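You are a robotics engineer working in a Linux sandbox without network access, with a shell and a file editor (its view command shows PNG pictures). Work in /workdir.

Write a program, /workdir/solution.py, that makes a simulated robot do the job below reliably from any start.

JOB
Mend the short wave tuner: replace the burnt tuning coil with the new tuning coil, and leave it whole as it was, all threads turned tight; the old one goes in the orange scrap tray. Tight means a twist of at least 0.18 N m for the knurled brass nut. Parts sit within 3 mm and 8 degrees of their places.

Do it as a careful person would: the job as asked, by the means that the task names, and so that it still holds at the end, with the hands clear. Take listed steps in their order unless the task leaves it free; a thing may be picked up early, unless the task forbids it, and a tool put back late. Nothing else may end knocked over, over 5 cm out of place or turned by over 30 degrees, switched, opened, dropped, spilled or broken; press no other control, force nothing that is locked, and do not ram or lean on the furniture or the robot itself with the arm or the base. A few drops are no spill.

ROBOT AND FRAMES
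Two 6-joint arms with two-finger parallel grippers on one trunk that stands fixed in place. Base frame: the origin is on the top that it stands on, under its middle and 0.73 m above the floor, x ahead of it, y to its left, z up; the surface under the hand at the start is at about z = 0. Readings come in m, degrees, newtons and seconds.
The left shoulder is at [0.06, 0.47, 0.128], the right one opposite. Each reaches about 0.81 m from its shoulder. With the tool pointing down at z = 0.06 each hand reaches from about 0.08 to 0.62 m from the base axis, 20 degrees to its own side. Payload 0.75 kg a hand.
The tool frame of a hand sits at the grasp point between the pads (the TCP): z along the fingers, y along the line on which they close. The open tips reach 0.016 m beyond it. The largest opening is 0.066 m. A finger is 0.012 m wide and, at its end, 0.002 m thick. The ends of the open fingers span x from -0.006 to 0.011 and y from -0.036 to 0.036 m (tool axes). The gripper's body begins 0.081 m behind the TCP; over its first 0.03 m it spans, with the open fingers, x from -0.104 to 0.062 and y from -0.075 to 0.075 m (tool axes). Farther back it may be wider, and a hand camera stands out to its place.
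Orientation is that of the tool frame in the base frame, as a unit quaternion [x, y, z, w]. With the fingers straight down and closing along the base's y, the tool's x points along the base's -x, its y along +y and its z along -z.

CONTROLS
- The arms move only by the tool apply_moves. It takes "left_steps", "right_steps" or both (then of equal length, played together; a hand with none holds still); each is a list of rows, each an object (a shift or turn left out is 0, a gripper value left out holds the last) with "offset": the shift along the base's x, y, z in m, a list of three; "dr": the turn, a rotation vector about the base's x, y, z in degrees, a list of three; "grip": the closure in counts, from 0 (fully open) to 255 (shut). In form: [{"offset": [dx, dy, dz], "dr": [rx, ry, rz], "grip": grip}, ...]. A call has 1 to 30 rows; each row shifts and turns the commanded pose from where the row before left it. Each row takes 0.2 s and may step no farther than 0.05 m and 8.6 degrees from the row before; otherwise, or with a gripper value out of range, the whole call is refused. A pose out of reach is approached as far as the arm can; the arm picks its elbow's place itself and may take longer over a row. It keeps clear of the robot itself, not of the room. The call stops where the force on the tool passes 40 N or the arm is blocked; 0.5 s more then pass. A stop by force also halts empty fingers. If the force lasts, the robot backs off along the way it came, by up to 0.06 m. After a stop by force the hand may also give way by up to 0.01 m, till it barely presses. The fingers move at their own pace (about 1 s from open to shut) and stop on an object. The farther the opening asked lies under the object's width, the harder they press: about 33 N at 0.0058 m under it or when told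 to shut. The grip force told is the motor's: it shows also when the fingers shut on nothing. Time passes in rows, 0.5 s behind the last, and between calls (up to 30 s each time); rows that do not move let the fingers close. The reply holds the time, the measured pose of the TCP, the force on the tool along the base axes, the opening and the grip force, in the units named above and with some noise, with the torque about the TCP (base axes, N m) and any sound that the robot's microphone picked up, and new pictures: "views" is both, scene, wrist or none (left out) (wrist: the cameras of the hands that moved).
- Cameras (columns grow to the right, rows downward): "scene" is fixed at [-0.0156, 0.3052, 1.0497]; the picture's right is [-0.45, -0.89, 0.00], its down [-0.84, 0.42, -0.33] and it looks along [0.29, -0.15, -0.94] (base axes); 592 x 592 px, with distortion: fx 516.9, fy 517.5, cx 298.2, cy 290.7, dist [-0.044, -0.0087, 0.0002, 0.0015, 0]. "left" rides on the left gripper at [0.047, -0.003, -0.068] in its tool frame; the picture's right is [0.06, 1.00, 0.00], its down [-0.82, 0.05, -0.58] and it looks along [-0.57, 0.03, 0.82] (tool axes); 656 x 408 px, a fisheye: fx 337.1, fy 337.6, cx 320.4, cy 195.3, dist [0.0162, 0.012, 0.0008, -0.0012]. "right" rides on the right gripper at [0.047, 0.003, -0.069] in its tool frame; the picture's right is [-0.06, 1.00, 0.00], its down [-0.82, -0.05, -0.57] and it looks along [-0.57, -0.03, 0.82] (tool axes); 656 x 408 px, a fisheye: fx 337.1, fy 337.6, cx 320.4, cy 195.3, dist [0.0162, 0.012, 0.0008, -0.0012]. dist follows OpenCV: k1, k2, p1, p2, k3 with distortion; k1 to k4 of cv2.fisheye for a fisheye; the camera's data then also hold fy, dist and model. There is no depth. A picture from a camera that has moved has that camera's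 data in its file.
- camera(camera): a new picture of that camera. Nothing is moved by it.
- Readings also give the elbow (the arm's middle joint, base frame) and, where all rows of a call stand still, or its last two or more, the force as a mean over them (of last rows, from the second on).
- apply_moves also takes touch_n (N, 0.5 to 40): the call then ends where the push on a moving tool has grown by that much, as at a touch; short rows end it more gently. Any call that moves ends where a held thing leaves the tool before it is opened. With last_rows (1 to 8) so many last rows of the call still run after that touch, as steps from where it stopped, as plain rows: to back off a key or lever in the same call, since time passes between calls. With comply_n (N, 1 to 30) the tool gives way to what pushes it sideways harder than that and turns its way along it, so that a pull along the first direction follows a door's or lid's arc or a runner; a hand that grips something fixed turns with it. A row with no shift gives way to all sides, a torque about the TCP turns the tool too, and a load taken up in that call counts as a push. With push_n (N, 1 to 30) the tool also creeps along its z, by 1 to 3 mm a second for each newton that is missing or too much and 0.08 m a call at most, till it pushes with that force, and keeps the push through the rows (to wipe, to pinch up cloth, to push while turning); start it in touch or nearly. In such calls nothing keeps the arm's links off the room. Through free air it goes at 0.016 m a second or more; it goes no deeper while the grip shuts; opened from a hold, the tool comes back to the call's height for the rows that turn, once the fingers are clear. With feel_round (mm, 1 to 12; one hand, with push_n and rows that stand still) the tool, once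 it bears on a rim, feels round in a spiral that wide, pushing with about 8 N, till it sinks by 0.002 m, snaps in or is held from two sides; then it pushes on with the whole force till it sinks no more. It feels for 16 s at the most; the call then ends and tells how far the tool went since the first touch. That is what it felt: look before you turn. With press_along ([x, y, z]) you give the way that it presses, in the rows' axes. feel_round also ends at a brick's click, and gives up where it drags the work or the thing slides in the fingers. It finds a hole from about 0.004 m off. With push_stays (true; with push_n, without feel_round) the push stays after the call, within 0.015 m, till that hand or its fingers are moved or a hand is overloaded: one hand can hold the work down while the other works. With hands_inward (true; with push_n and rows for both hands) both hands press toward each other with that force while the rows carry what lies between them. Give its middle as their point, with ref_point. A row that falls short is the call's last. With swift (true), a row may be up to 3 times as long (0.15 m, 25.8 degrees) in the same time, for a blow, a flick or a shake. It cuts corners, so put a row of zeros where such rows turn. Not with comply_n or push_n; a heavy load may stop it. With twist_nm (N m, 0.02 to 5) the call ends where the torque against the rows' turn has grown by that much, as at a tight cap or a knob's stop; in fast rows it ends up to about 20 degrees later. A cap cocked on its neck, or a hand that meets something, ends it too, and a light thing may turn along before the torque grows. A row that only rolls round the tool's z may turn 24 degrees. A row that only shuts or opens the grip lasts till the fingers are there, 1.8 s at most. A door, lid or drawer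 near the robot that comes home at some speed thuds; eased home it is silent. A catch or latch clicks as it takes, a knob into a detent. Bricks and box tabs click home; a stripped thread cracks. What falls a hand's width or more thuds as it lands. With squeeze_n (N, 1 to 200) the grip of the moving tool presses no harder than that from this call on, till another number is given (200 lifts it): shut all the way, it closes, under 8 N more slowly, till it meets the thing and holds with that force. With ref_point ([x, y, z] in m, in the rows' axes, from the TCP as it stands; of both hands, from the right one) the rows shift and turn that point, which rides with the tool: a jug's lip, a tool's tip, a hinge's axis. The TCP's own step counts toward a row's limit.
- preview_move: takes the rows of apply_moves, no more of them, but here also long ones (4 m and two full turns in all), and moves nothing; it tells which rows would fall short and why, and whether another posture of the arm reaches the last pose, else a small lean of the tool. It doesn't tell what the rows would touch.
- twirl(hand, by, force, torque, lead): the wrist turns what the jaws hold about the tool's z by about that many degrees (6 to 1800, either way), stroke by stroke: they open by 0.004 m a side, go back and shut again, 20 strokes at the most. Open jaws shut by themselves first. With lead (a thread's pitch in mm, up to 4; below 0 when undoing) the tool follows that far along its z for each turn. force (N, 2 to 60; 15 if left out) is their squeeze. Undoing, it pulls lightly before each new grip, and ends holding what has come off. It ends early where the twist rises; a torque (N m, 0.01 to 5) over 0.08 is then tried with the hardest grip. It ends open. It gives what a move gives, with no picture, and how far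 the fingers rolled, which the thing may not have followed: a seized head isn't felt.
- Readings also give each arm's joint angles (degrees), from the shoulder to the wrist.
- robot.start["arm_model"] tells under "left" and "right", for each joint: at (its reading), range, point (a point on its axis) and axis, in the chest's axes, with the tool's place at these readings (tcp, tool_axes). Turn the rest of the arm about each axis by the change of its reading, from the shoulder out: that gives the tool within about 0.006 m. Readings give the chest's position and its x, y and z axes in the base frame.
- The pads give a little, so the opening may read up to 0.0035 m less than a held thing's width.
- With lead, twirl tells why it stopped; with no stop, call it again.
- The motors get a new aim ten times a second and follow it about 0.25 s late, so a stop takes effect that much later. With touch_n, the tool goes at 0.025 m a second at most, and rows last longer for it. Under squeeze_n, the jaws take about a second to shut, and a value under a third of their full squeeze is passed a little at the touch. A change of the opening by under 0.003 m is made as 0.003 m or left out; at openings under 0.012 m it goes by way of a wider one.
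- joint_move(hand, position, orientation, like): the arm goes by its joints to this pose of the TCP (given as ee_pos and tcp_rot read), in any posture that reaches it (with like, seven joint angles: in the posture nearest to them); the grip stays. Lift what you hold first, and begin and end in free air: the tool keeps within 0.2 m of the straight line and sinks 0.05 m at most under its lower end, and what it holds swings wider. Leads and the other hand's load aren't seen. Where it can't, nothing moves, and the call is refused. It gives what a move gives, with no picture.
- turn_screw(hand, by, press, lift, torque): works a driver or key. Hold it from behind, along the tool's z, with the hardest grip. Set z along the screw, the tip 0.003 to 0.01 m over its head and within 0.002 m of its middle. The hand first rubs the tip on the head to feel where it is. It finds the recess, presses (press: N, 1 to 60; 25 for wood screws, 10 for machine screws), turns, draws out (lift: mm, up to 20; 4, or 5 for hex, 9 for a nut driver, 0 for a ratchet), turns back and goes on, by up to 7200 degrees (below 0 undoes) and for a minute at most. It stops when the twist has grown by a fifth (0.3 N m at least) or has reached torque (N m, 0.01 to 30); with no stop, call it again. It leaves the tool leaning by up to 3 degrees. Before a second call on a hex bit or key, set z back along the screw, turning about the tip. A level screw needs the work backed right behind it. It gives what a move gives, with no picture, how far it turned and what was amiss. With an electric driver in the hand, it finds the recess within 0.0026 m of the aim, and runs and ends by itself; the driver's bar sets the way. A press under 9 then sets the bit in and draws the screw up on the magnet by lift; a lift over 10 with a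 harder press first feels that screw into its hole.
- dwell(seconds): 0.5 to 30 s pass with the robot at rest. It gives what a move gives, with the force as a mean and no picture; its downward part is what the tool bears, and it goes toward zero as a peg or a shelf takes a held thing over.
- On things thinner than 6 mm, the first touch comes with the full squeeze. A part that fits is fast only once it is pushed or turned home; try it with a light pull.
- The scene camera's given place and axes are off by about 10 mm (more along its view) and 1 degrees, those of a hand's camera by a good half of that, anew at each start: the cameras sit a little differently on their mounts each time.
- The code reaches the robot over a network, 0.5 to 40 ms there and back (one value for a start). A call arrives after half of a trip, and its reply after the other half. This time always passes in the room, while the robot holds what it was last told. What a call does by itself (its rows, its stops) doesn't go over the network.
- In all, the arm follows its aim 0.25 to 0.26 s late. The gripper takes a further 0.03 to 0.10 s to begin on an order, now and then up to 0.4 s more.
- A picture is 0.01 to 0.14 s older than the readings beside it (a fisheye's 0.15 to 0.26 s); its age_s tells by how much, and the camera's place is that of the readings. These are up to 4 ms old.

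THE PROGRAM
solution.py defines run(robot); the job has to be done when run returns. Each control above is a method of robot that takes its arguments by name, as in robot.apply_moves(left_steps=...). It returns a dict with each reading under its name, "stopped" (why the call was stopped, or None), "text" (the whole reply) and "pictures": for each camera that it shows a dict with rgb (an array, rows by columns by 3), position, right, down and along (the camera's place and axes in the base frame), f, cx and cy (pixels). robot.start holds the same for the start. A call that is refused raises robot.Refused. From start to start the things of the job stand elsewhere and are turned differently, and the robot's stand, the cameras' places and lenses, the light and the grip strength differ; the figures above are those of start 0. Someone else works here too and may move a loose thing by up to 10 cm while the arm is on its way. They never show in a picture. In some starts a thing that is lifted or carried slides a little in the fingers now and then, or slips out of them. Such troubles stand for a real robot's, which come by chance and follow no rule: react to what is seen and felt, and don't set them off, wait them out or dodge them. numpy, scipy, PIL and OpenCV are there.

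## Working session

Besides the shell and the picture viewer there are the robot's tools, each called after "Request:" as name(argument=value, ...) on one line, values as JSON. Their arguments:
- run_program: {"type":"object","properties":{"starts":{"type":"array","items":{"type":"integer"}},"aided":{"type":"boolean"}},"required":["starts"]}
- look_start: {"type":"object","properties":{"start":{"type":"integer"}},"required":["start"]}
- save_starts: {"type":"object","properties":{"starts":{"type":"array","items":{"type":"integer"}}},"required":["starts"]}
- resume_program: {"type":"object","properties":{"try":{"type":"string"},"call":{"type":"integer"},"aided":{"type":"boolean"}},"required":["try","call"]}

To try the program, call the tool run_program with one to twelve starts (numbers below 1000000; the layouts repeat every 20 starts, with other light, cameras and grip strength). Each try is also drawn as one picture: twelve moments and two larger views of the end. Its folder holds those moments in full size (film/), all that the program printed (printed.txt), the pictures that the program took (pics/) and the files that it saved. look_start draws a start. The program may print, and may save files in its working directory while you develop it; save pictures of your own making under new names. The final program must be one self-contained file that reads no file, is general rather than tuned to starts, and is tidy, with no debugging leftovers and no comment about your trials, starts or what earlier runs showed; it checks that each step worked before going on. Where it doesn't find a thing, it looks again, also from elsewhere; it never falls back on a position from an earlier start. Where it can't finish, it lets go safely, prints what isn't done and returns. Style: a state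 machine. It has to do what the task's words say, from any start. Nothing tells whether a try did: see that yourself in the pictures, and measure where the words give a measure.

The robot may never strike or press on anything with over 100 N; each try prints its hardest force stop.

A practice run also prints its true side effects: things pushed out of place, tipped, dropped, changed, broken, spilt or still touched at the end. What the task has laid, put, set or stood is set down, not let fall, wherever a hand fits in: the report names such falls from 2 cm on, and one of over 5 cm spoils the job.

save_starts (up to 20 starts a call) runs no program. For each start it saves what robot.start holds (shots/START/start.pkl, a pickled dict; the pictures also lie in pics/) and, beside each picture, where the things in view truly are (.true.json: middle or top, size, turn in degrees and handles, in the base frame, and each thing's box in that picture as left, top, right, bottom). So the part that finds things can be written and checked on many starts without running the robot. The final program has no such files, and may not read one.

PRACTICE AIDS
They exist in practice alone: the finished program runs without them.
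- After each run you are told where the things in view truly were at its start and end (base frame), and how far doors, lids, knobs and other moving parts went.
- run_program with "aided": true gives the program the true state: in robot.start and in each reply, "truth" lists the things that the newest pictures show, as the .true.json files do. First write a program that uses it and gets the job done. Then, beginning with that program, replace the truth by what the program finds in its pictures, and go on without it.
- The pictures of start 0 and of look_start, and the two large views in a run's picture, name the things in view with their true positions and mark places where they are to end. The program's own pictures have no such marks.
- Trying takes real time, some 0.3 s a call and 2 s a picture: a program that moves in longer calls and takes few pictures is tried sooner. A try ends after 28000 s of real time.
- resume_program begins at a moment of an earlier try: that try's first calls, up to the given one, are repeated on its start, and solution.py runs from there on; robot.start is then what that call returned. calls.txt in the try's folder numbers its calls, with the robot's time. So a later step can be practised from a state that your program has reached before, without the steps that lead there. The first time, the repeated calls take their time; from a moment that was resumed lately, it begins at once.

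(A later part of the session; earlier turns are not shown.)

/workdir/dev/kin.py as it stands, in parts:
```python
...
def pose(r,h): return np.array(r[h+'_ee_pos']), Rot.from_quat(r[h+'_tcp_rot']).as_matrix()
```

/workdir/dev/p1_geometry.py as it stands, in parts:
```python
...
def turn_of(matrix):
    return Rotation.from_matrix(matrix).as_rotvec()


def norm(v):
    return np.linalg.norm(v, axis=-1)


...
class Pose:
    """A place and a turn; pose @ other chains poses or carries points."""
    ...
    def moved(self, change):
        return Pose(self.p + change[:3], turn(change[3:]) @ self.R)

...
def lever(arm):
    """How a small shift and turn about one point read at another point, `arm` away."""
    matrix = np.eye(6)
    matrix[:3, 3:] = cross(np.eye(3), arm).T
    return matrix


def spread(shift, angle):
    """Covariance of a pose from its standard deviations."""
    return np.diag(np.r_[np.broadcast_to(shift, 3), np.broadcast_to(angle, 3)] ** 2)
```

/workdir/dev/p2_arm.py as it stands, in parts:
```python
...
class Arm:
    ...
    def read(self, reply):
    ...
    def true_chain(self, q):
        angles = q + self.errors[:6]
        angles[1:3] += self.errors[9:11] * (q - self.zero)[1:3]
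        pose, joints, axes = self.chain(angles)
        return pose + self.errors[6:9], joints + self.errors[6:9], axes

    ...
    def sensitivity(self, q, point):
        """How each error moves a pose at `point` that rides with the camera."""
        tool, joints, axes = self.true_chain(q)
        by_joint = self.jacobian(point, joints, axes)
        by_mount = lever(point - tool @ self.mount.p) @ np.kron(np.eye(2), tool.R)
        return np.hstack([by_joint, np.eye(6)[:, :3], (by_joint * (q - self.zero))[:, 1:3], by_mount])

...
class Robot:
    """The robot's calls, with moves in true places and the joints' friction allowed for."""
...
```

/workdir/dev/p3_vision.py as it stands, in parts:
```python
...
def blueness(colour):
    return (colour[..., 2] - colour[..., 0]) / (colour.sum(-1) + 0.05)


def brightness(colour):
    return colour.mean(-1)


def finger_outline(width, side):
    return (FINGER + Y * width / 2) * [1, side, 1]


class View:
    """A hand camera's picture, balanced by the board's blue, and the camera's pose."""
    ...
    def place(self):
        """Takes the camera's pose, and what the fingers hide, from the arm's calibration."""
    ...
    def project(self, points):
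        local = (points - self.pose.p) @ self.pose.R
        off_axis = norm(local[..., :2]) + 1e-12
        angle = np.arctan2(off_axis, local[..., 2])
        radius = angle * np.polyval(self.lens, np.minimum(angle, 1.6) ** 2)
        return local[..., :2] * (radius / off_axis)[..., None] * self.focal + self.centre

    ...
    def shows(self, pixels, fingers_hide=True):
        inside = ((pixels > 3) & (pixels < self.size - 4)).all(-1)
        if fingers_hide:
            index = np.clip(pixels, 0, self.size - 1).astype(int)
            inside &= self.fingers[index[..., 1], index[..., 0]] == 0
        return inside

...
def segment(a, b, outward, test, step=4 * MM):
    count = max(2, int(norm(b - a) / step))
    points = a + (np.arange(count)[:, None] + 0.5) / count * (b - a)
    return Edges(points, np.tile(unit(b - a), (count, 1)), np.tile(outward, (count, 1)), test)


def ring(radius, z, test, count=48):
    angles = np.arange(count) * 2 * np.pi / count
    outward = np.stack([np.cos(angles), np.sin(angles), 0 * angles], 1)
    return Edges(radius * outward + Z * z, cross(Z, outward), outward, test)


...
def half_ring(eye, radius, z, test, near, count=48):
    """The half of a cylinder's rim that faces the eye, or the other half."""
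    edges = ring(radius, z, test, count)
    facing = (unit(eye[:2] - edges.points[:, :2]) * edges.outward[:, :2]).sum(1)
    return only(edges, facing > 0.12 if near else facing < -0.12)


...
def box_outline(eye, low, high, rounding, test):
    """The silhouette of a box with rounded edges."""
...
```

```bash
cd /workdir; cat dev/p3_vision.py; cat dev/mont.py
```

```text
# ---------------------------------------------------------------- pictures

BOARD_COLOUR = np.array([0.49, 0.645, 0.765], np.float32)
# A finger's outline from its far edge over the tip to its near edge; y counts from the pad.
FINGER = np.array([[-18.5, 4.74, -30], [-1.28, -0.14, 16.43], [8.83, 0.14, 17.11], [15.65, 18.3, -20]]) * MM

# Points on a thing's outline, the outline's direction, the way out of the thing, and a
# test of the colours inside and outside.
Edges = namedtuple("Edges", "points along outward test")
Fit = namedtuple("Fit", "pose information found share")


def camera_pose(picture):
    axes = np.transpose([picture["right"], picture["down"], picture["along"]])
    return Pose(picture["position"], Rotation.from_matrix(axes).as_matrix())


def blueness(colour):
    return (colour[..., 2] - colour[..., 0]) / (colour.sum(-1) + 0.05)


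def brightness(colour):
    return colour.mean(-1)


def finger_outline(width, side):
    return (FINGER + Y * width / 2) * [1, side, 1]


class View:
    """A hand camera's picture, balanced by the board's blue, and the camera's pose."""

    def __init__(self, picture, arm, gain=None):
        self.arm, self.q, self.width = arm, arm.q, arm.width
        self.focal = np.array([picture["f"], picture["fy"]])
        self.centre = np.array([picture["cx"], picture["cy"]])
        self.lens = np.r_[np.array(picture["dist"])[3::-1], 1]
        image = picture["rgb"].astype(np.float32) / 255
        self.size = np.array(image.shape[1::-1])
        self.gain = self.balance(image, gain)
        self.image = image * self.gain
        self.place()

    @staticmethod
    def balance(image, before):
        colours = cv2.blur(image, (5, 5))[::3, ::3].reshape(-1, 3)
        blue = blueness(colours)
        least = max(0.05, 0.6 * np.percentile(blue, 95))
        board = colours[(blue > least) & (brightness(colours) > 0.25)]
        if before is not None and len(board) < 0.06 * len(colours):
            return before
        return BOARD_COLOUR / np.median(board, 0) if len(board) else np.ones(3, np.float32)

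    def place(self):
        """Takes the camera's pose, and what the fingers hide, from the arm's calibration."""
        self.tool = self.arm.true_chain(self.q)[0]
        self.pose = self.tool @ self.arm.mount
        self.fingers = np.zeros(self.size[::-1], np.uint8)
        for side in (1, -1):
            far, tip, near, back = self.tool @ finger_outline(self.width, side)
            shares = np.linspace(0, 1, 12)[:, None]
            rim = self.project(np.vstack([tip + (far - tip) * 1.8 * shares[::-1], near + (back - near) * 1.75 * shares]))
            outer = 2 * self.size[0] * np.sign(rim[-1, 0] - rim[12, 0])
            rim = np.vstack([rim, rim[-1] + [outer, 0], rim[-1] + [outer, 2000], rim[0] + [0, 2000]])
            cv2.fillPoly(self.fingers, [rim.round().astype(np.int32)], 1)
        self.fingers = cv2.dilate(self.fingers, np.ones((7, 7), np.uint8))

    def project(self, points):
        local = (points - self.pose.p) @ self.pose.R
        off_axis = norm(local[..., :2]) + 1e-12
        angle = np.arctan2(off_axis, local[..., 2])
        radius = angle * np.polyval(self.lens, np.minimum(angle, 1.6) ** 2)
        return local[..., :2] * (radius / off_axis)[..., None] * self.focal + self.centre

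    def rays(self, pixels):
        flat = (pixels - self.centre) / self.focal
        radius = angle = norm(flat) + 1e-12
        for _ in range(6):
            angle = radius / np.polyval(self.lens, angle ** 2)
        local = np.concatenate([flat * (np.sin(angle) / radius)[..., None], np.cos(angle)[..., None]], -1)
        return local @ self.pose.R.T

    def at_height(self, pixels, z):
        rays = self.rays(pixels)
        return self.pose.p + rays * ((z - self.pose.p[2]) / np.minimum(rays[..., 2], -0.02))[..., None]

    def shows(self, pixels, fingers_hide=True):
        inside = ((pixels > 3) & (pixels < self.size - 4)).all(-1)
        if fingers_hide:
            index = np.clip(pixels, 0, self.size - 1).astype(int)
            inside &= self.fingers[index[..., 1], index[..., 0]] == 0
        return inside

    def colours(self, pixels):
        flat = np.asarray(pixels, np.float32).reshape(len(pixels), -1, 2)
        sampled = cv2.remap(self.image, flat, None, cv2.INTER_LINEAR, borderMode=cv2.BORDER_REPLICATE)
        return sampled.reshape(pixels.shape[:-1] + (3,))

    def crossings(self, pixels, normals, reach, test):
        """Offsets along the normals at which edges pass `test`; infinite where there is none."""
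        offsets = np.arange(-reach - 3, reach + 3.01, 0.5)
        lines = pixels[:, None] + offsets[:, None] * normals[:, None]
        aside = 1.2 * (normals[:, ::-1] * [1, -1])[:, None]
        colours = (self.colours(lines - aside) + self.colours(lines) + self.colours(lines + aside)) / 3
        slope = norm(gaussian_filter1d(colours, 1.5, axis=1, order=1))
        before, after = np.roll(slope, 1, 1), np.roll(slope, -1, 1)
        peaks = (slope >= before) & (slope > after) & (slope > 0.008) & (np.abs(offsets) <= reach)
        peaks &= slope > 0.6 * cv2.dilate(slope, np.ones((1, 11), np.uint8))
        peaks &= test(np.roll(colours, 5, 1), np.roll(colours, -5, 1))
        finer = 0.25 * (before - after) / np.minimum(before - 2 * slope + after, -1e-9)
        return np.where(peaks, offsets + finer, np.inf)


def measure(view, outline, pose, reach, fingers_hide):
    """For each point of the outline in sight: how a move of the thing shifts it, and the edges near it."""
    rows, offsets = [np.zeros((0, 6))], [np.zeros((0, int(4 * reach) + 13))]
    for edges in outline(pose.inv() @ view.pose.p):
        points = pose @ edges.points
        pixels = view.project(points)
        seen = view.shows(pixels, fingers_hide)
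        if not seen.any():
            continue
        points, pixels = points[seen], pixels[seen]
        slopes = np.stack([view.project(points + 1e-5 * e) - pixels for e in np.eye(3)], -1) / 1e-5
        along, outward = (np.einsum("nij,nj->ni", slopes, v[seen] @ pose.R.T) for v in (edges.along, edges.outward))
        normals = unit(along[:, ::-1] * [1, -1])
        normals *= np.sign((normals * outward).sum(1))[:, None]
        pull = np.einsum("ni,nij->nj", normals, slopes)
        rows.append(np.hstack([pull, cross(points - pose.p, pull)]))
        offsets.append(view.crossings(pixels, normals, reach, edges.test))
    return np.vstack(rows), np.vstack(offsets)


def fit(views, outline, guess, doubt, reach, fingers_hide=True):
    """The pose near `guess` (covariance `doubt`) at which an outline lies on the pictures' edges."""
    pose, prior = guess, np.linalg.inv(doubt)
    for reach in [r for r in (48, 32, 20, 12, 7, 4) if r <= reach] + [3, 3]:
        measured = [measure(view, outline, pose, reach, fingers_hide) for view in views]
        rows, offsets = (np.vstack(part) for part in zip(*measured))
        change, noise = np.zeros(6), max(0.6, reach / 6)
        for scale in np.geomspace(reach * 0.7, max(0.8, reach / 5), 6):
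            misses = offsets - (rows @ change)[:, None]
            misses = np.clip(misses[np.arange(len(rows)), np.abs(misses).argmin(1)], -1e3, 1e3)
            weights = 1 / (1 + (misses / scale) ** 2) ** 2 / noise ** 2
            information = rows.T @ (rows * weights[:, None])
            change += np.linalg.solve(information + prior,
                                      rows.T @ (weights * misses) - prior @ (pose - guess + change))
        pose = pose.moved(change)
    found = int((np.abs(misses) < 1.2).sum())
    return Fit(pose, information, found, found / max(len(rows), 1))


def segment(a, b, outward, test, step=4 * MM):
    count = max(2, int(norm(b - a) / step))
    points = a + (np.arange(count)[:, None] + 0.5) / count * (b - a)
    return Edges(points, np.tile(unit(b - a), (count, 1)), np.tile(outward, (count, 1)), test)


def ring(radius, z, test, count=48):
    angles = np.arange(count) * 2 * np.pi / count
    outward = np.stack([np.cos(angles), np.sin(angles), 0 * angles], 1)
    return Edges(radius * outward + Z * z, cross(Z, outward), outward, test)


def only(edges, keep):
    return Edges(edges.points[keep], edges.along[keep], edges.outward[keep], edges.test)


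def half_ring(eye, radius, z, test, near, count=48):
    """The half of a cylinder's rim that faces the eye, or the other half."""
    edges = ring(radius, z, test, count)
    facing = (unit(eye[:2] - edges.points[:, :2]) * edges.outward[:, :2]).sum(1)
    return only(edges, facing > 0.12 if near else facing < -0.12)


def flanks(eye, radius, low, high, test, step=2 * MM):
    """The two straight sides of a cylinder round the z axis."""
    if norm(eye[:2]) < 1.05 * radius:
        return []
    aside = np.arccos(radius / norm(eye[:2]))
    outwards = [level(heading(eye) + side * aside) for side in (1, -1)]
    return [segment(radius * o + Z * low, radius * o + Z * high, o, test, step) for o in outwards]


def box_outline(eye, low, high, rounding, test):
    """The silhouette of a box with rounded edges."""
    low, high, edges = low + rounding, high - rounding, []
    for k, s, t in product(range(3), (-1, 1), (-1, 1)):
        i, j = (k + 1) % 3, (k + 2) % 3
        a = low.copy()
        a[i], a[j] = (high if s > 0 else low)[i], (high if t > 0 else low)[j]
        sight = eye - a
        if (sight[i] * s > rounding) != (sight[j] * t > rounding):
            along = np.eye(3)[k]
            outward = unit(cross(along, sight))
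            outward *= np.sign(outward[i] * s + outward[j] * t)
            a += rounding * outward
            edges.append(segment(a, a + along * (high - low), outward, test))
    return edges


def behind_cylinder(eye, points, radius, low, high):
    """Which points a cylinder round the z axis hides from the eye."""
    sight = points - eye
    shares = np.sort((np.array([low, high]) - eye[2]) / np.where(sight[:, 2:] == 0, 1e-9, sight[:, 2:]), 1)
    first, last = np.maximum(shares[:, 0], 0), np.minimum(shares[:, 1], 1)
    closest = np.clip(-(sight[:, :2] @ eye[:2]) / ((sight[:, :2] ** 2).sum(1) + 1e-12), first, last)
    return (first < last) & (norm(eye[:2] + closest[:, None] * sight[:, :2]) < radius)


import sys, cv2, numpy as np
def mont(files,out,cols=3,scale=1.0,flip=False):
    ims=[]
    for f in files:
        im=cv2.imread(f) if isinstance(f,str) else f
        if flip: im=im[::-1,::-1].copy()
        im=cv2.resize(im,None,fx=scale,fy=scale,interpolation=cv2.INTER_CUBIC if scale>1 else cv2.INTER_AREA)
        if isinstance(f,str): cv2.putText(im,f.split('/')[-1],(5,15),0,0.5,(0,255,255),1)
        ims.append(im)
    H=max(i.shape[0] for i in ims);W=max(i.shape[1] for i in ims)
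    rows=(len(ims)+cols-1)//cols
    o=np.zeros((H*rows,W*cols,3),np.uint8)
    for k,i in enumerate(ims):
        o[k//cols*H:k//cols*H+i.shape[0],k%cols*W:k%cols*W+i.shape[1]]=i
    cv2.imwrite(out,o)
if __name__=='__main__':
    mont(sys.argv[5:],sys.argv[1],int(sys.argv[2]),float(sys.argv[3]),int(sys.argv[4]))
```

```bash
cd /workdir; cat dev/fit_tuner.py; echo ------; cat dev/fit_finger.py; echo -----; cat solution.py; ls runs/004_start0 runs/004_start0/pics | head -30
```

```text
import sys; sys.path.insert(0,'dev')
from vis0 import *
from kin import Arm,qread,pose
import pickle
np.set_printoptions(precision=2,suppress=True,linewidth=200)
G=dict(hx=0.06,hy=0.095,z0=0.016,z1=0.056,r=0.004,rc=0.02605,zc=0.1278,rn=0.01255,zn=0.1407,bx1=0.5297,zb=0.0098)
def model(v,yc,G):
    eye=v.t; out=[]
    for X,T,O,tag in box_outline(eye,[0.345-G['hx'],yc-G['hy'],G['z0']],[0.345+G['hx'],yc+G['hy'],G['z1']],G['r'],0.00413):
        out.append((X,T,O,'board',tag))
    X,T,O=ring((0.345,yc-0.04),G['rc'],G['zc'],60); out.append((X,T,O,'bright','can'))
    X,T,O=ring((0.345,yc-0.04),G['rn'],G['zn'],40); m=((eye-X)*O).sum(1)<0; out.append((X[m],T[m],O[m],'brass','nut'))
    out.append(line([G['bx1'],yc-0.43,G['zb']],[G['bx1'],yc+0.43,G['zb']],[1,0,0],0.01213)+('inboard','far'))
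    out.append(line([0.2,yc-0.44,G['zb']],[0.53,yc-0.44,G['zb']],[0,-1,0],0.01213)+('inboard','right'))
    out.append(line([0.2,yc+0.44,G['zb']],[0.53,yc+0.44,G['zb']],[0,1,0],0.01213)+('inboard','left'))
    return out
def meas(v,yc,G,L):
    res=[]
    for X,T,O,kind,tag in model(v,yc,G):
        if len(X)==0: continue
        u,J=v.jac(X); t=unit(np.einsum('nij,nj->ni',J,T)); n=np.stack([-t[:,1],t[:,0]],1)
        n*=np.sign((n*np.einsum('nij,nj->ni',J,O)).sum(1))[:,None]
        d,ok=find_edges(v,u,n,L,kind)
        e=u+n*d[:,None]
        ok&=(e[:,0]>4)&(e[:,0]<v.w-5)&(e[:,1]>4)&(e[:,1]<v.h-5)
        res.append((X[ok],np.einsum('ni,nij->nj',n,J)[ok],d[ok],e[ok],tag,u,ok))
    return res
def fit(v,yc,G,Ls=(40,30,20,12,8,5,3,3)):
    for L in Ls:
        res=meas(v,yc,G,L)
        X,g,d=(np.concatenate([r[i] for r in res]) for i in range(3))
        A=-np.hstack([g,np.cross(X-v.t,g)])
        x0=np.r_[v.t-v.t0,rotv(v.R@v.R0.T)]; P=np.diag(1/np.r_[[0.02]*3,[0.1]*3]**2)
        x=np.zeros(6); sg=max(L/8,0.3)
        for it in range(12):
            r=d-A@x; s=max(sg,L*0.6**it); w=1/(1+(r/s)**2)**2/sg**2
            x=np.linalg.solve(A.T@(A*w[:,None])+P,A.T@(w*d)-P@x0)
        v.t=v.t+x[:3]; v.R=rotm(x[3:])@v.R
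    r=d-A@x
    return res,(np.abs(r)<1).sum(),np.sqrt(np.mean(r[np.abs(r)<1]**2))
def draw(v,res,sc=2):
    im=cv2.resize(v.pic['rgb'][:,:,::-1],None,fx=sc,fy=sc,interpolation=cv2.INTER_CUBIC)
    for X,g,d,e,tag,u,ok in res:
        for p,o in zip(u,ok): cv2.circle(im,tuple(int(x) for x in np.clip((p+0.5)*sc-0.5,-1e4,1e4)*16),20,(0,255,0) if o else (0,0,255),-1,cv2.LINE_AA,4)
    return im[::-1,::-1]
if __name__=='__main__':
    L=pickle.load(open(sys.argv[1]+'/log.pkl','rb')); h=sys.argv[2]; yc=float(sys.argv[3])
    ims=[]; out=[]; last=L[0][2]; corr=None
    for name,k,r,cmd in L[1:]:
        if 'left_ee_pos' in r: last=r
        if name=='camera' and k['camera']==h:
            v=View(r['pictures'][h]); res,n,rms=fit(v,yc,G)
            q=qread(last,h)
            print(len(out),n,round(rms,2),'dt',(v.t-v.t0)*1e3,'dr',np.degrees(rotv(v.R@v.R0.T)),'drcam',np.degrees(rotv(v.R0.T@v.R)),'q',np.degrees(q).round(0))
            out.append((v,last,n)); ims.append(draw(v,res,1))
    pickle.dump(out,open(sys.argv[1]+'/fits.pkl','wb'))
    from mont import mont
    mont(ims[5::6][:9],'/tmp/a.png',3)
------
import sys; sys.path.insert(0,'dev')
from vis0 import *
from kin import Arm,qread,pose
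import pickle
np.set_printoptions(precision=2,suppress=True,linewidth=200)
groups=[]
def toolview(pic,r,h):
    v=View(pic); p,R=pose(r,h); v.t=R.T@(v.t-p); v.R=R.T@v.R; return v
for i in range(20):
    s=pickle.load(open(f'shots/{i}/start.pkl','rb'))
    for h in ('left','right'): groups.append([(toolview(s['pictures'][h],s,h),s[h+'_gripper_width'],h,i)])
for st in (0,15):
    L=pickle.load(open(f'runs/003_start{st}/log.pkl','rb')); g={'left':[],'right':[]}
    for n,k,r,c in L[1:31]:
        if n=='dwell': last=r
        if n=='camera': h=k['camera']; g[h].append((toolview(r['pictures'][h],last,h),last[h+'_gripper_width'],h,st))
    groups+=list(g.values())
for h in ('left','right'):
    print(h,'nominal mount',np.array([g[0][0].t for g in groups if g[0][2]==h]).mean(0)*1e3,np.array([g[0][0].t for g in groups if g[0][2]==h]).std(0)*1e3)
v,w,h,_=groups[40][1]
def back(u,y):
    u=np.array([655-u[0]/1.45,407-u[1]/1.45]); d=v.ray(u); return v.t+d*(y-v.t[1])/d[1]
print([back(u,w/2)*1e3 for u in ((403,340),(396,383),(352,60),(160,248))],[back(u,-w/2)*1e3 for u in ((585,350),(590,393),(655,80),(850,280))])
# params: B(3) C(3) A(x,y) D(x,y)
F=np.array([-0.006,0.0,0.016, 0.006,0.0,0.016, -0.014,0.0, 0.022,0.008])
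def pts(F): return np.array([[F[6],F[7],-0.03],F[0:3],F[3:6],[F[8],F[9],-0.02]])
def model(F,w):
    out=[]
    for sg in (1,-1):
        P=pts(F).copy(); P[:,1]=sg*(P[:,1]+w/2)
        c=P.mean(0)
        for a,b,n,lo,hi in ((0,1,30,0.05,0.96),(1,2,10,0.12,0.88),(2,3,30,0.04,0.9)):
            t=np.linspace(lo,hi,n)[:,None]; X=P[a]+t*(P[b]-P[a])
            out.append((X,np.tile(unit(P[b]-P[a]),(n,1)),X-c))
    return [np.concatenate([o[i] for o in out]) for i in range(3)]
def meas(v,w,L):
    X,T,O=model(F,w); u,J=v.jac(X); t=unit(np.einsum('nij,nj->ni',J,T)); n=np.stack([-t[:,1],t[:,0]],1)
    n*=np.sign((n*(u-v.proj(X-O))).sum(1))[:,None]
    d,ok=find_edges(v,u,n,L,'dark'); ok&=(u[:,1]<v.h-5)
    return X,np.einsum('ni,nij->nj',n,J),d,ok,u
mounts=[np.zeros(6) for g in groups]; base=[[(x[0].t.copy(),x[0].R.copy()) for x in g] for g in groups]
for L in (30,25,20,15,10,6,4,3,3,3):
    N=len(groups); H=np.zeros((10+6*N,)*2); b=np.zeros(10+6*N); rs=[]
    for gi,g in enumerate(groups):
        for (v,w,h,_),(t0,R0) in zip(g,base[gi]):
            v.t=t0+mounts[gi][:3]; v.R=rotm(mounts[gi][3:])@R0
            X,gr,d,ok,u=meas(v,w,L)
            B=np.array([((model(F+e*1e-6,w)[0]-X)*gr).sum(1)/1e-6 for e in np.eye(10)]).T
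            A=np.hstack([B,-gr,-np.cross(X-v.t,gr)])[ok]; d=d[ok]; sg=max(0.5,L/6); ww=1/(1+(d/(L/2))**2)**2/sg**2
            ix=np.r_[0:10,10+6*gi:16+6*gi]; H[np.ix_(ix,ix)]+=A.T@(A*ww[:,None]); b[ix]+=A.T@(ww*d); rs.append(d)
        ix=np.arange(10+6*gi,16+6*gi); P=1/np.r_[[0.003]*3,[0.005]*3]**2; H[ix,ix]+=P; b[ix]-=P*mounts[gi]
    H[np.arange(10),np.arange(10)]+=1/0.005**2
    x=np.linalg.solve(H,b); F=F+x[:10]; mounts=[m+x[10+6*i:16+6*i] for i,m in enumerate(mounts)]
    rs=np.concatenate(rs); print(L,len(rs),np.median(np.abs(rs)).round(2),F*1e3)
M=np.array(mounts)*np.r_[[1e3]*3,[57.3]*3]
print('mean',M.mean(0),'std',M.std(0)); print(M[[0,1,30,31,40,41,42,43]])
-----
import numpy as np, time, pickle
from scipy.spatial.transform import Rotation as Rot
DOWN = np.array([[-1.,0,0],[0,1,0],[0,0,-1]])
def rz(a): return Rot.from_euler('z',a,degrees=True).as_matrix()
def ry(a): return Rot.from_euler('y',a,degrees=True).as_matrix()
def rx(a): return Rot.from_euler('x',a,degrees=True).as_matrix()
class B:
    def __init__(s,robot):
        s.r=robot; s.last=robot.start; s.log=[('start',{},robot.start,None)]
        s.cmd={h:s.pose(h) for h in ('left','right')}
    def pose(s,h):
        return np.array(s.last[h+'_ee_pos']), Rot.from_quat(s.last[h+'_tcp_rot']).as_matrix()
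    def call(s,name,**k):
        r=getattr(s.r,name)(**k)
        if 'left_ee_pos' in r: s.last=r
        s.log.append((name,k,r,dict(s.cmd)))
        return r
    def go(s,h,p,R=None,grip=None,step=0.03,say=False,**k):
        p0,R0=s.cmd[h]
        if R is None: R=R0
        d=np.array(p)-p0; rv=Rot.from_matrix(R@R0.T).as_rotvec(degrees=True)
        n=int(max(1,np.ceil(np.linalg.norm(d)/step),np.ceil(np.linalg.norm(rv)/8)))
        row={'offset':(d/n).tolist(),'dr':(rv/n).tolist()}
        if grip is not None: row['grip']=grip
        s.cmd[h]=(np.array(p,float),R)
        r=s.call('apply_moves',**{h+'_steps':[row]*n},**k)
        p1,R1=s.pose(h)
        if say: print('go',h,np.round(p,4),'err mm',np.round((p1-p)*1e3,1),'deg',np.round(Rot.from_matrix(R1@R.T).as_rotvec(degrees=True),1),r['stopped'],'F',r[h+'_wrist_force'],'w',r[h+'_gripper_width'],'t',r['time_s'], 'SHORT' if 'out of reach' in r['text'] else '')
        return r
    def save(s):
        pickle.dump(s.log,open('log.pkl','wb'))
import cv2
IDX=[0,1,3,4,5,6]
def rotm(v):
    a=np.linalg.norm(v)
    if a<1e-12: return np.eye(3)
    k=v/a; K=np.array([[0,-k[2],k[1]],[k[2],0,-k[0]],[-k[1],k[0],0]])
    return np.eye(3)+np.sin(a)*K+(1-np.cos(a))*K@K
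class Arm:
    def __init__(s,start,h):
        m=start['arm_model'][h]; s.h=h
        s.q0=np.radians(np.array(m['at'])[IDX]); s.rng=np.radians(np.array(m['range'])[IDX])
        c=np.array(start['chest position'])
        s.pt=np.array(m['point'])[IDX]+c; s.ax=np.array(m['axis'])[IDX]; s.ax/=np.linalg.norm(s.ax,axis=1)[:,None]
        s.tcp=np.array(m['tcp'])+c; s.R=Rot.from_matrix(np.array(m['tool_axes']).T).as_matrix()
    def fk(s,q,full=False):
        R=np.eye(3); t=np.zeros(3); P=[];A=[]
        for i in range(6):
            P.append(R@s.pt[i]+t); A.append(R@s.ax[i])
            Ri=rotm(s.ax[i]*(q[i]-s.q0[i]))
            t=t+R@(s.pt[i]-Ri@s.pt[i]); R=R@Ri
        p=R@s.tcp+t; R=R@s.R
        if full:
            P=np.array(P);A=np.array(A)
            return p,R,np.vstack([np.cross(A,p-P).T,A.T]),P,A
        return p,R
    def ik(s,p,R,q):
        q=np.array(q,float)
        for it in range(50):
            p1,R1,J,_,_=s.fk(q,True)
            e=np.r_[p-p1,Rot.from_matrix(R@R1.T).as_rotvec()]
            if np.abs(e).max()<1e-7: break
        return q
def qread(r,h): return np.radians(np.array(r[h+'_joint angles'])[IDX])
def run(robot):
    b=B(robot); out={}
    for h,sg in (('left',1),('right',-1)):
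        b.go(h,[0.33,sg*0.08,0.2],DOWN) if h=='left' else (b.go('left',[0.3,0.35,0.25],DOWN),b.go(h,[0.33,sg*0.08,0.2],DOWN))
        A=Arm(robot.start,h); q0=A.ik(*b.cmd[h],qread(b.last,h))
        rec=[]
        for k in [1,2,3,4,5,6,5,4,3,2,1,0,-1,-2,-3,-4,-5,-6,-5,-4,-3,-2,-1,0,1,2,3,4,-4,4,-4]:
            q=q0+np.radians(0.5)*k*np.array([1,1,1,1,-1,1])
            b.go(h,*A.fk(q)); a=A.ik(*b.pose(h),q)
            b.call('dwell',seconds=1.0); c=A.ik(*b.pose(h),q)
            rec.append(np.degrees(np.r_[q-q0,a-q,c-q]))
        out[h]=np.array(rec)
    pickle.dump(out,open('play.pkl','wb'))
    if robot.start['left_ee_pos'][1]>0.15:
        b.go('right',[0.3,-0.08,0.27],DOWN)
        b.go('right',[0.30,-0.03,0.27],rz(90)@ry(-55)@DOWN)
        b.go('left',[0.3,0.17,0.2],DOWN)
        for yaw in (0,-45,-90,-135,-180+10):
            b.go('left',[0.3,0.17,0.2],rz(yaw)@DOWN); b.call('dwell',seconds=1.0); b.call('camera',camera='right')
    b.save()
runs/004_start0:
calls.txt
film
film.png
fits.pkl
log.pkl
pics
printed.txt
solution.py

runs/004_start0/pics:
000_left.json
000_left.png
000_right.json
000_right.png
000_scene.json
000_scene.png
005_left.json
005_left.png
008_left.json
008_left.png
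012_left.json
012_left.png
015_left.json
015_left.png
019_left.json
019_left.png
022_left.json
022_left.png
026_left.json
```

```bash
cd /workdir; ls shots/0 shots/0/pics; python3 dev/mont.py /tmp/m.png 4 0.6 1 $(for i in 0 1 2 3 4 5 14 18; do echo shots/$i/pics/000_left.png shots/$i/pics/000_right.png; done); python3 -c "
import json
d=json.load(open('shots/0/pics/000_scene.true.json'))
print(json.dumps(d)[:3000])"
```

```text
shots/0:
pics
start.pkl

shots/0/pics:
000_left.json
000_left.png
000_left.true.json
000_right.json
000_right.png
000_right.true.json
000_scene.json
000_scene.png
000_scene.true.json
{"time_s": 0.0, "things": [{"name": "screening can", "centre": [0.345, 0.06, 0.092], "size": [0.052, 0.053, 0.072], "yaw": -90.0, "tilt": 0, "foot_top_z": [0.056, 0.128], "box": [306, 227, 334, 267]}, {"name": "new tuning coil", "centre": [0.284, 0.272, 0.026], "size": [0.031, 0.033, 0.06], "yaw": -174.0, "tilt": 90, "foot_top_z": [0.01, 0.041], "box": [222, 319, 253, 342]}, {"name": "knurled brass nut", "centre": [0.345, 0.06, 0.134], "size": [0.027, 0.027, 0.013], "yaw": -90.0, "tilt": 0, "foot_top_z": [0.128, 0.141], "box": [314, 231, 328, 245]}, {"name": "orange scrap tray", "top": [0.345, -0.18, 0.014], "size": [0.122, 0.092], "yaw": -90.0}, {"name": "tuner case", "centre": [0.345, 0.1, 0.076], "size": [0.19, 0.12, 0.131], "yaw": -90.0, "tilt": 0, "foot_top_z": [0.01, 0.141], "box": [258, 222, 355, 313]}, {"name": "orange scrap tray", "centre": [0.345, -0.18, 0.025], "size": [0.13, 0.1, 0.03], "yaw": -90.0, "tilt": 0, "foot_top_z": [0.01, 0.04], "box": [378, 185, 453, 247]}, {"name": "tuner repair board", "centre": [0.365, 0.1, 0.01], "size": [0.88, 0.33, 0.02], "yaw": -90.0, "tilt": 0, "foot_top_z": [0.0, 0.02], "box": [77, 146, 508, 421]}, {"name": "tuner leaflet",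 "centre": [0.645, 0.328, 0.133], "size": [0.42, 0.193, 0.265], "yaw": -90.0, "tilt": 0, "foot_top_z": [0.0, 0.265], "box": [-10, 68, 243, 279]}, {"name": "blue antistatic t-shirt", "centre": [0.635, -0.018, 0.049], "corners": [[0.72, -0.118, 0.007], [0.698, 0.058, 0.067], [0.546, 0.054, 0.009], [0.562, -0.157, 0.015]], "top_z": 0.15, "own_corners": [[0.543, -0.026, 0.01], [0.645, 0.002, 0.007], [0.554, -0.146, 0.017], [0.567, 0.042, 0.006]], "lies_open": 0.12, "neck": [0.743, -0.049, 0.01], "box": [245, 88, 348, 171]}, {"name": "washing basket", "centre": [0.643, -0.04, 0.06], "size": [0.3, 0.21, 0.12], "yaw": -90.0, "tilt": 0, "foot_top_z": [0.0, 0.12], "box": [218, 54, 377, 196]}, {"name": "yellow measuring lead", "centre": [0.462, -0.372, 0.002], "corners": [[0.563, -0.386, 0.007], [0.563, -0.358, 0.007], [0.374, -0.36, 0.002], [0.374, -0.382, 0.002]], "top_z": 0.007, "box": [461, 168, 481, 180]}]}
```

View /tmp/m.png

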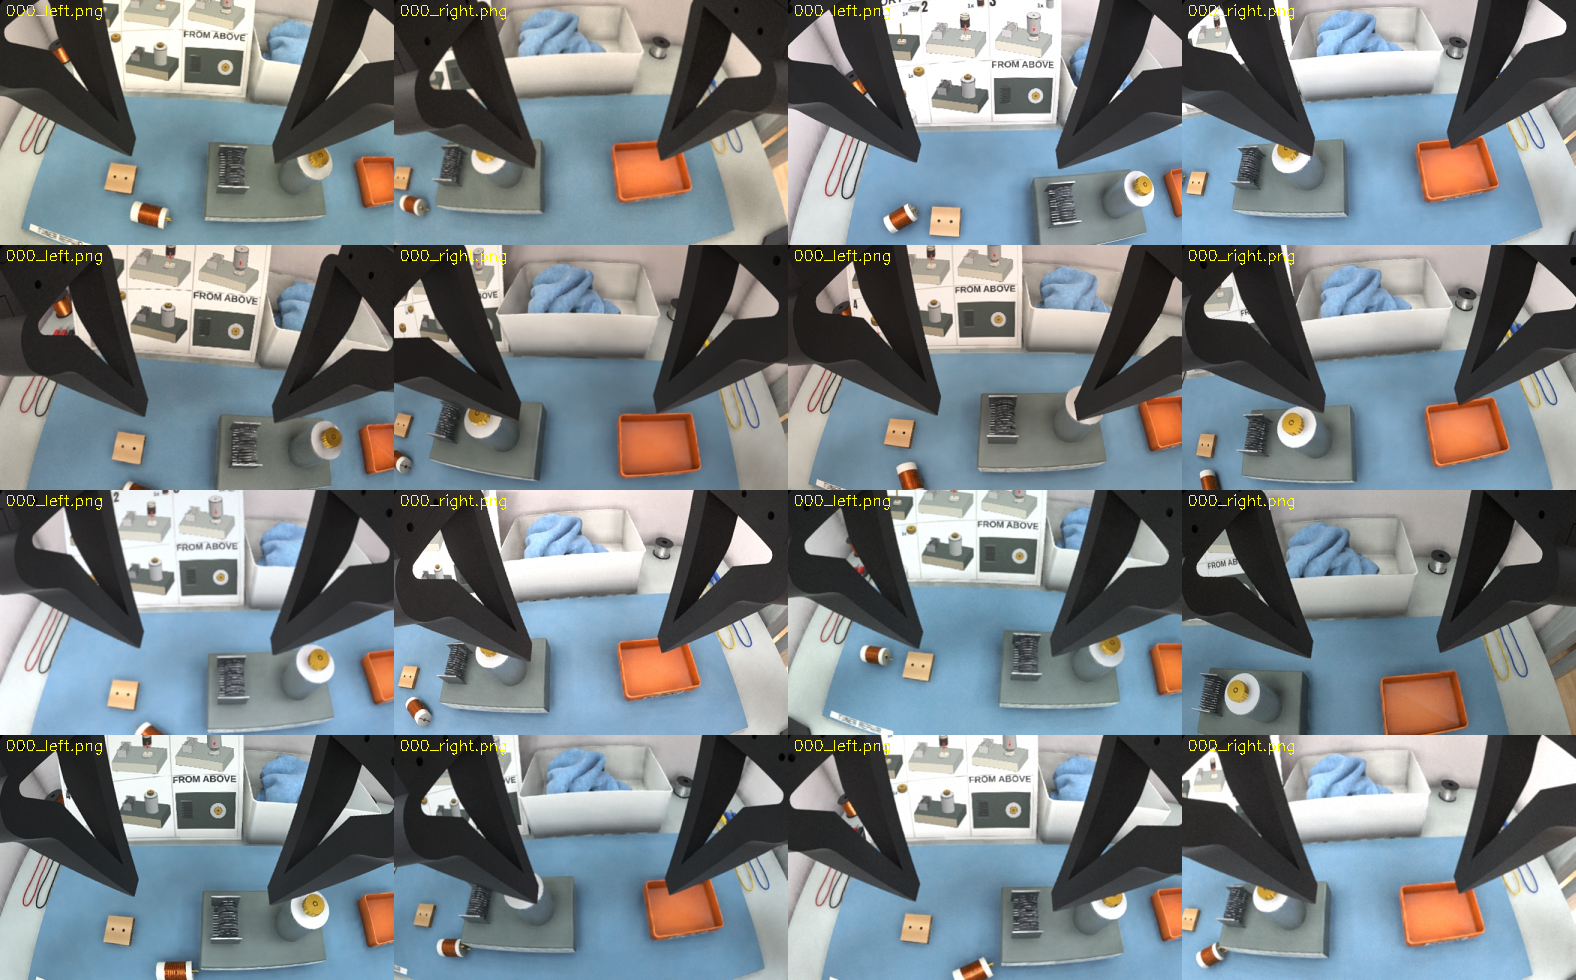

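View /workdir/start0/pics/000_scene.png

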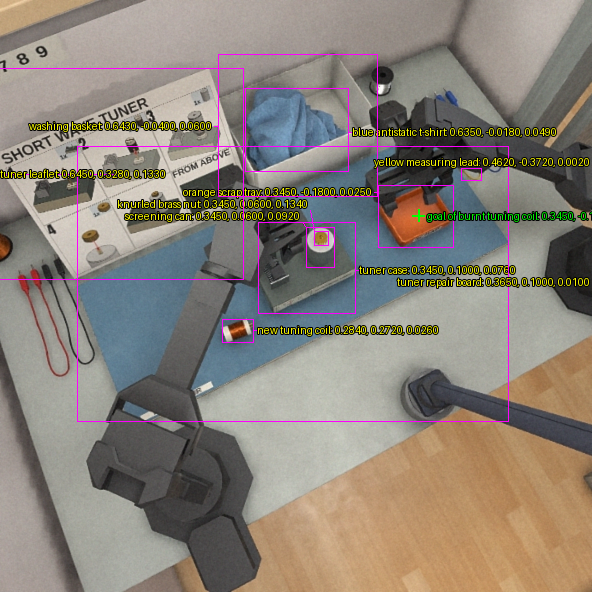

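```bash
cd /workdir; cat > dev/p4_things.py <<'EOF'
# ---------------------------------------------------------------- the things

# The tuner's frame has its origin under the rod, at the height of the base frame.
BOARD_TOP = 0.010
CASE_LOW, CASE_HIGH = np.array([-0.06, -0.055, 0.016]), np.array([0.06, 0.135, 0.056])
DECK, ROD_TOP, ROD_RADIUS = 0.056, 0.141, 2.5 * MM
# The can's and the nut's frames have their origin in the middle of the top face.
CAN_RADIUS, CAN_HEIGHT = 26.05 * MM, 71.8 * MM
NUT_RADIUS, NUT_HEIGHT = 12.55 * MM, 12.9 * MM
CAN_HOME = Pose(Z * (DECK + CAN_HEIGHT))
NUT_HOME = CAN_HOME + Z * NUT_HEIGHT


def finger_edge(inside, outside):
    return (brightness(inside) < 0.33) & (brightness(outside) > brightness(inside) + 0.12)


def case_edge(inside, outside):
    return (blueness(outside) > 0.095) & (blueness(inside) < 0.075) & (brightness(inside) > 0.24)


def white_edge(inside, outside):
    return ((brightness(inside) > np.maximum(0.66, brightness(outside) + 0.05))
            & (blueness(inside) > -0.08) & (brightness(outside) > 0.3))


def brass_edge(inside, outside):
    return (blueness(inside) < -0.2) & (blueness(outside) > -0.12)


def fingers(width):
    def outline(eye):
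        edges = []
        for side in (1, -1):
            corners = finger_outline(width, side)
            for a, b in zip(corners, corners[1:]):
                edges.append(segment(a + 0.07 * (b - a), b - 0.07 * (b - a), a + b - 2 * corners.mean(0),
                                     finger_edge, 1.5 * MM))
        return edges
    return outline


def shifted(edges, shift):
    return [e._replace(points=e.points + shift) for e in edges]


def tuner_outline(eye, closed=False):
    edges = box_outline(eye, CASE_LOW, CASE_HIGH, 4 * MM, case_edge)
    if closed:
        edges.append(ring(CAN_RADIUS, CAN_HOME.p[2], white_edge))
        edges.append(half_ring(eye, NUT_RADIUS, NUT_HOME.p[2], brass_edge, near=False, count=40))
    return edges


EOF
cat > dev/p5_survey.py <<'EOF'
# ---------------------------------------------------------------- calibration

Sighting = namedtuple("Sighting", "arm q relative covariance of_fingers")
PICTURE_NOISE = spread(0.25 * MM, 0.07 * DEG)


class Survey:
    """Where the tuner stands and how far the arms' readings are off, from all pictures so far."""

    def __init__(self, robot):
        self.robot = robot
        self.tuner = Pose()
        self.sightings = []
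        self.prior = np.diag(1 / np.r_[ERROR_SIZES, ERROR_SIZES, 0.02, 0.02, 5 * DEG] ** 2)
        self.covariance = np.linalg.inv(self.prior)

    def slopes(self, arm, q, point, of_fingers=False):
        """How the unknowns move a sighted pose away from where it is expected."""
        count = len(ERROR_SIZES)
        rows, own = np.zeros((6, 2 * count + 3)), arm.sensitivity(q, point)
        if of_fingers:
            own[:, :-6] = 0
        else:
            rows[[0, 1, 5], [-3, -2, -1]] = -1
        first = count * self.robot.arms.index(arm)
        rows[:, first:first + count] = own
        return rows

    def note(self, view, found, of_fingers=False):
        arm_of_camera = lever(found.pose.p - view.pose.p)
        covariance = (np.linalg.inv(found.information / 3 + np.eye(6))
                      + arm_of_camera @ PICTURE_NOISE @ arm_of_camera.T)
        self.sightings.append(Sighting(view.arm, view.q, view.pose.inv() @ found.pose, covariance, of_fingers))
        for _ in range(3):
            self.improve()
        view.place()

    def improve(self):
        """One Gauss-Newton step; sightings from far-off postures count less than the newest."""
        left, right = self.robot.arms
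        information = self.prior.copy()
        pull = -self.prior @ np.r_[left.errors, right.errors, 0, 0, 0]
        newest = {s.arm: s.q for s in self.sightings}
        for s in self.sightings:
            tool = s.arm.true_chain(s.q)[0]
            seen = tool @ s.arm.mount @ s.relative
            miss = (tool if s.of_fingers else self.tuner) - seen
            rows = self.slopes(s.arm, s.q, seen.p, s.of_fingers)
            weight = np.linalg.inv(s.covariance)
            if not s.of_fingers:
                weight /= (1 + (norm(s.q - newest[s.arm]) / 0.7) ** 2) * (1 + miss @ weight @ miss / 100)
            information += rows.T @ weight @ rows
            pull += rows.T @ weight @ miss
        self.covariance = np.linalg.inv(information)
        step = self.covariance @ pull
        left.errors, right.errors = np.split(np.r_[left.errors, right.errors] + step[:-3], 2)
        self.tuner = self.tuner.moved(np.r_[step[-3:-1], 0, 0, 0, step[-1]])

    def see_fingers(self, view):
        found = fit([view], fingers(view.width), view.tool, spread(5 * MM, 0.5 * DEG), 32, fingers_hide=False)
        if found.share > 0.4:
            self.note(view, found, of_fingers=True)
        return found

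    def see_tuner(self, view, outline, guess=None):
        rows = self.slopes(view.arm, view.q, self.tuner.p)
        doubt = 4 * rows @ self.covariance @ rows.T + spread(1.5 * MM, 0.5 * DEG)
        reach = 2 * np.sqrt(np.trace(doubt[:3, :3])) * view.focal[0] / norm(self.tuner.p - view.pose.p)
        found = fit([view], outline, guess or self.tuner, doubt, max(reach, 7))
        if found.found >= 35 and found.share > 0.45:
            self.note(view, found)
        return found


EOF
cat > dev/lib.py <<'EOF'
import glob,sys,pickle
sys.path.insert(0,'/workdir/dev')
src=''.join(open(f).read() for f in sorted(glob.glob('/workdir/dev/p[0-9]*.py')))
open('/tmp/sol_all.py','w').write(src)
exec(compile(src,'/tmp/sol_all.py','exec'))
from mont import mont
np.set_printoptions(precision=2,suppress=True,linewidth=200)
class Link:
    def __init__(s,start): s.start=start
def draw(view,outline,pose,sc=1,flip=True,im=None,col=(0,255,0)):
    if im is None:
        im=cv2.resize(np.clip(view.image[:,:,::-1]*255,0,255).astype(np.uint8),None,fx=sc,fy=sc,interpolation=cv2.INTER_CUBIC)
    for e in outline(pose.inv()@view.pose.p):
        if len(e.points)==0: continue
        px=view.project(pose@e.points); ok=view.shows(px)
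        for p,o in zip(px,ok): cv2.circle(im,tuple(int(x) for x in np.clip((p+0.5)*sc-0.5,-1e4,1e4)*16),14,col if o else (0,0,255),-1,cv2.LINE_AA,4)
    return im[::-1,::-1].copy() if flip else im
def mmdeg(d): return np.r_[d[:3]*1e3,d[3:]/DEG]
EOF
cat > dev/t_survey.py <<'EOF'
from lib import *
import time
L=pickle.load(open(sys.argv[1]+'/log.pkl','rb')); yc=float(sys.argv[2])
robot=Robot(Link(L[0][2])); S=Survey(robot); S.tuner=Pose([0.345,yc-0.04,0])
closed=sys.argv[3]=='1'
for a in robot.arms:
    f=S.see_fingers(View(L[0][2]['pictures'][a.name],a)); print(f.found,f.share,mmdeg(a.errors[11:]))
for name,k,r,cmd in L[1:]:
    if 'left_ee_pos' in r:
        for a in robot.arms: a.read(r)
    if name=='camera':
        a=getattr(robot,k['camera']); t=time.time(); v=View(r['pictures'][a.name],a); T=S.tuner; tool=v.tool
        f=S.see_tuner(v,lambda e:tuner_outline(e,closed))
        top=Z*0.14
        print(a.name,f.found,round(f.share,2),'pred err at nut',(f.pose@top-T@top)*1e3,mmdeg(f.pose-T)[3:],'%.2fs'%(time.time()-t))
print(S.tuner.p*1e3,turn_of(S.tuner.R)/DEG)
for a in robot.arms: print(a.errors[:6]/DEG,a.errors[6:9]*1e3,a.errors[9:11]*100,mmdeg(a.errors[11:]))
EOF
cd dev; python3 t_survey.py ../runs/004_start0 0.1 1
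```

```text
109 0.956140350877193 [-0.45  1.3   4.22  0.1   0.16  0.01]
107 0.9385964912280702 [ 4.23  0.75 -9.13 -0.03  0.02  0.22]
left 151 0.89 pred err at nut [ 1.06  0.33 -1.56] [ 1.46 -1.2  -1.03] 0.05s
left 158 0.89 pred err at nut [-0.11 -0.11 -0.4 ] [-0.04  0.19 -0.26] 0.03s
left 166 0.96 pred err at nut [ 0.24  0.39 -0.5 ] [-0.03  0.05  0.03] 0.03s
left 171 0.97 pred err at nut [ 0.21 -0.24 -0.  ] [-0.13  0.07  0.11] 0.03s
left 165 0.96 pred err at nut [-0.29  0.13 -0.1 ] [ 0.03  0.01 -0.03] 0.03s
left 151 0.85 pred err at nut [-0.14 -0.24  0.35] [0.04 0.14 0.08] 0.03s
left 148 0.88 pred err at nut [-0.17  0.05  0.13] [ 0.07 -0.13  0.19] 0.04s
left 138 0.81 pred err at nut [0.   0.07 0.17] [-0.11 -0.05 -0.12] 0.04s
left 135 0.84 pred err at nut [ 0.12 -0.17 -0.2 ] [-0.19 -0.41  0.17] 0.04s
left 127 0.86 pred err at nut [ 0.03 -0.13 -0.08] [ 0.02 -0.01 -0.05] 0.04s
left 105 0.72 pred err at nut [ 0.17 -0.08  0.21] [ 0.02  0.02 -0.11] 0.04s
left 132 0.84 pred err at nut [-0.11  0.06 -0.28] [ 0.06 -0.12  0.21] 0.04s
left 144 0.87 pred err at nut [ 0.04 -0.11  0.37] [ 0.01  0.05 -0.04] 0.04s
left 147 0.77 pred err at nut [-0.14 -0.83  0.14] [ 0.12 -0.16 -0.25] 0.05s
left 106 0.68 pred err at nut [-0.25 -0.49  0.16] [ 0.03 -0.17 -0.04] 0.04s
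left 92 0.68 pred err at nut [ 0.65 -1.28 -1.21] [ 0.01  0.05 -0.01] 0.04s
left 132 0.73 pred err at nut [0.35 0.27 0.45] [ 0.04 -0.05 -0.08] 0.04s
left 138 0.79 pred err at nut [ 0.17 -0.68 -0.59] [-0.03 -0.19 -0.06] 0.05s
left 161 0.79 pred err at nut [ 0.01  0.77 -0.28] [-0.05  0.11 -0.13] 0.05s
left 148 0.65 pred err at nut [-0.2   0.02 -0.13] [-0.03 -0.09 -0.05] 0.06s
left 132 0.79 pred err at nut [ 0.44 -0.71 -0.02] [-0.09 -0.09  0.01] 0.05s
left 116 0.67 pred err at nut [-0.36  0.76  0.04] [-0.11 -0.07 -0.06] 0.05s
left 94 0.61 pred err at nut [0.29 0.55 0.43] [ 0.08  0.01 -0.01] 0.05s
left 147 0.75 pred err at nut [-0.48  0.77  0.27] [-0.02  0.11 -0.16] 0.06s
left 100 0.58 pred err at nut [ 0.32  0.22 -0.11] [ 0.04  0.2  -0.14] 0.06s
left 104 0.63 pred err at nut [-0.05  0.35 -0.14] [-0.01 -0.11 -0.06] 0.07s
left 151 0.79 pred err at nut [ 0.05 -0.55 -0.38] [-0.   -0.13 -0.01] 0.07s
left 106 0.68 pred err at nut [-0.16  0.7   0.31] [-0.14 -0.03 -0.25] 0.06s
left 162 0.79 pred err at nut [ 0.25 -0.21 -0.38] [ 0.07 -0.02 -0.07] 0.06s
left 147 0.68 pred err at nut [-0.41 -0.18 -0.4 ] [ 0.12  0.02 -0.02] 0.07s
left 172 0.8 pred err at nut [-0.12  0.31  0.2 ] [ 0.03 -0.03 -0.04] 0.08s
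left 75 0.5 pred err at nut [-0.28 -0.05 -0.31] [-0.01 -0.05 -0.11] 0.07s
left 93 0.63 pred err at nut [ 0.34 -0.69 -0.27] [-0.11 -0.09 -0.08] 0.06s
left 149 0.78 pred err at nut [ 0.35 -0.05 -0.15] [-0.12 -0.15 -0.02] 0.07s
left 126 0.65 pred err at nut [-0.31 -0.15  0.13] [-0.    0.07 -0.08] 0.07s
left 114 0.56 pred err at nut [ 0.24  0.44 -0.1 ] [ 0.04 -0.02  0.1 ] 0.07s
left 111 0.58 pred err at nut [ 0.07 -0.24 -0.48] [ 0.05 -0.   -0.03] 0.08s
left 85 0.49 pred err at nut [-0.12 -0.24 -0.06] [-0.   -0.06 -0.03] 0.08s
left 176 0.78 pred err at nut [0.36 0.14 0.11] [-0.02  0.09  0.11] 0.08s
left 161 0.73 pred err at nut [-0.16  0.43  0.11] [ 0.09 -0.09  0.01] 0.09s
left 106 0.68 pred err at nut [-0.33 -0.04  0.15] [-0.06 -0.16 -0.11] 0.08s
left 152 0.75 pred err at nut [ 0.04 -0.1   0.17] [ 0.09 -0.    0.02] 0.08s
left 121 0.72 pred err at nut [0.15 0.41 0.29] [ 0.26  0.11 -0.1 ] 0.07s
left 150 0.76 pred err at nut [-0.32  0.22  0.08] [ 0.02 -0.05 -0.16] 0.09s
left 140 0.75 pred err at nut [-0.    0.29  0.05] [ 0.06  0.   -0.09] 0.08s
left 169 0.82 pred err at nut [-0.08  0.03 -0.04] [-0.11 -0.02  0.  ] 0.09s
left 142 0.79 pred err at nut [ 0.44 -0.54 -0.05] [-0.01 -0.14  0.13] 0.08s
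left 119 0.7 pred err at nut [0.5  0.96 0.45] [-0.06  0.08  0.11] 0.08s
[341.09  55.29   0.  ] [ 0.    0.   -0.43]
[ 0.   -0.07  0.21  1.65 -0.4   0.95] [0.   0.   2.09] [0.14 0.26] [-0.49  1.75  4.17  0.39  0.14  0.17]
[0. 0. 0. 0. 0. 0.] [0. 0. 0.] [0. 0.] [ 4.23  0.75 -9.13 -0.03  0.02  0.22]
```

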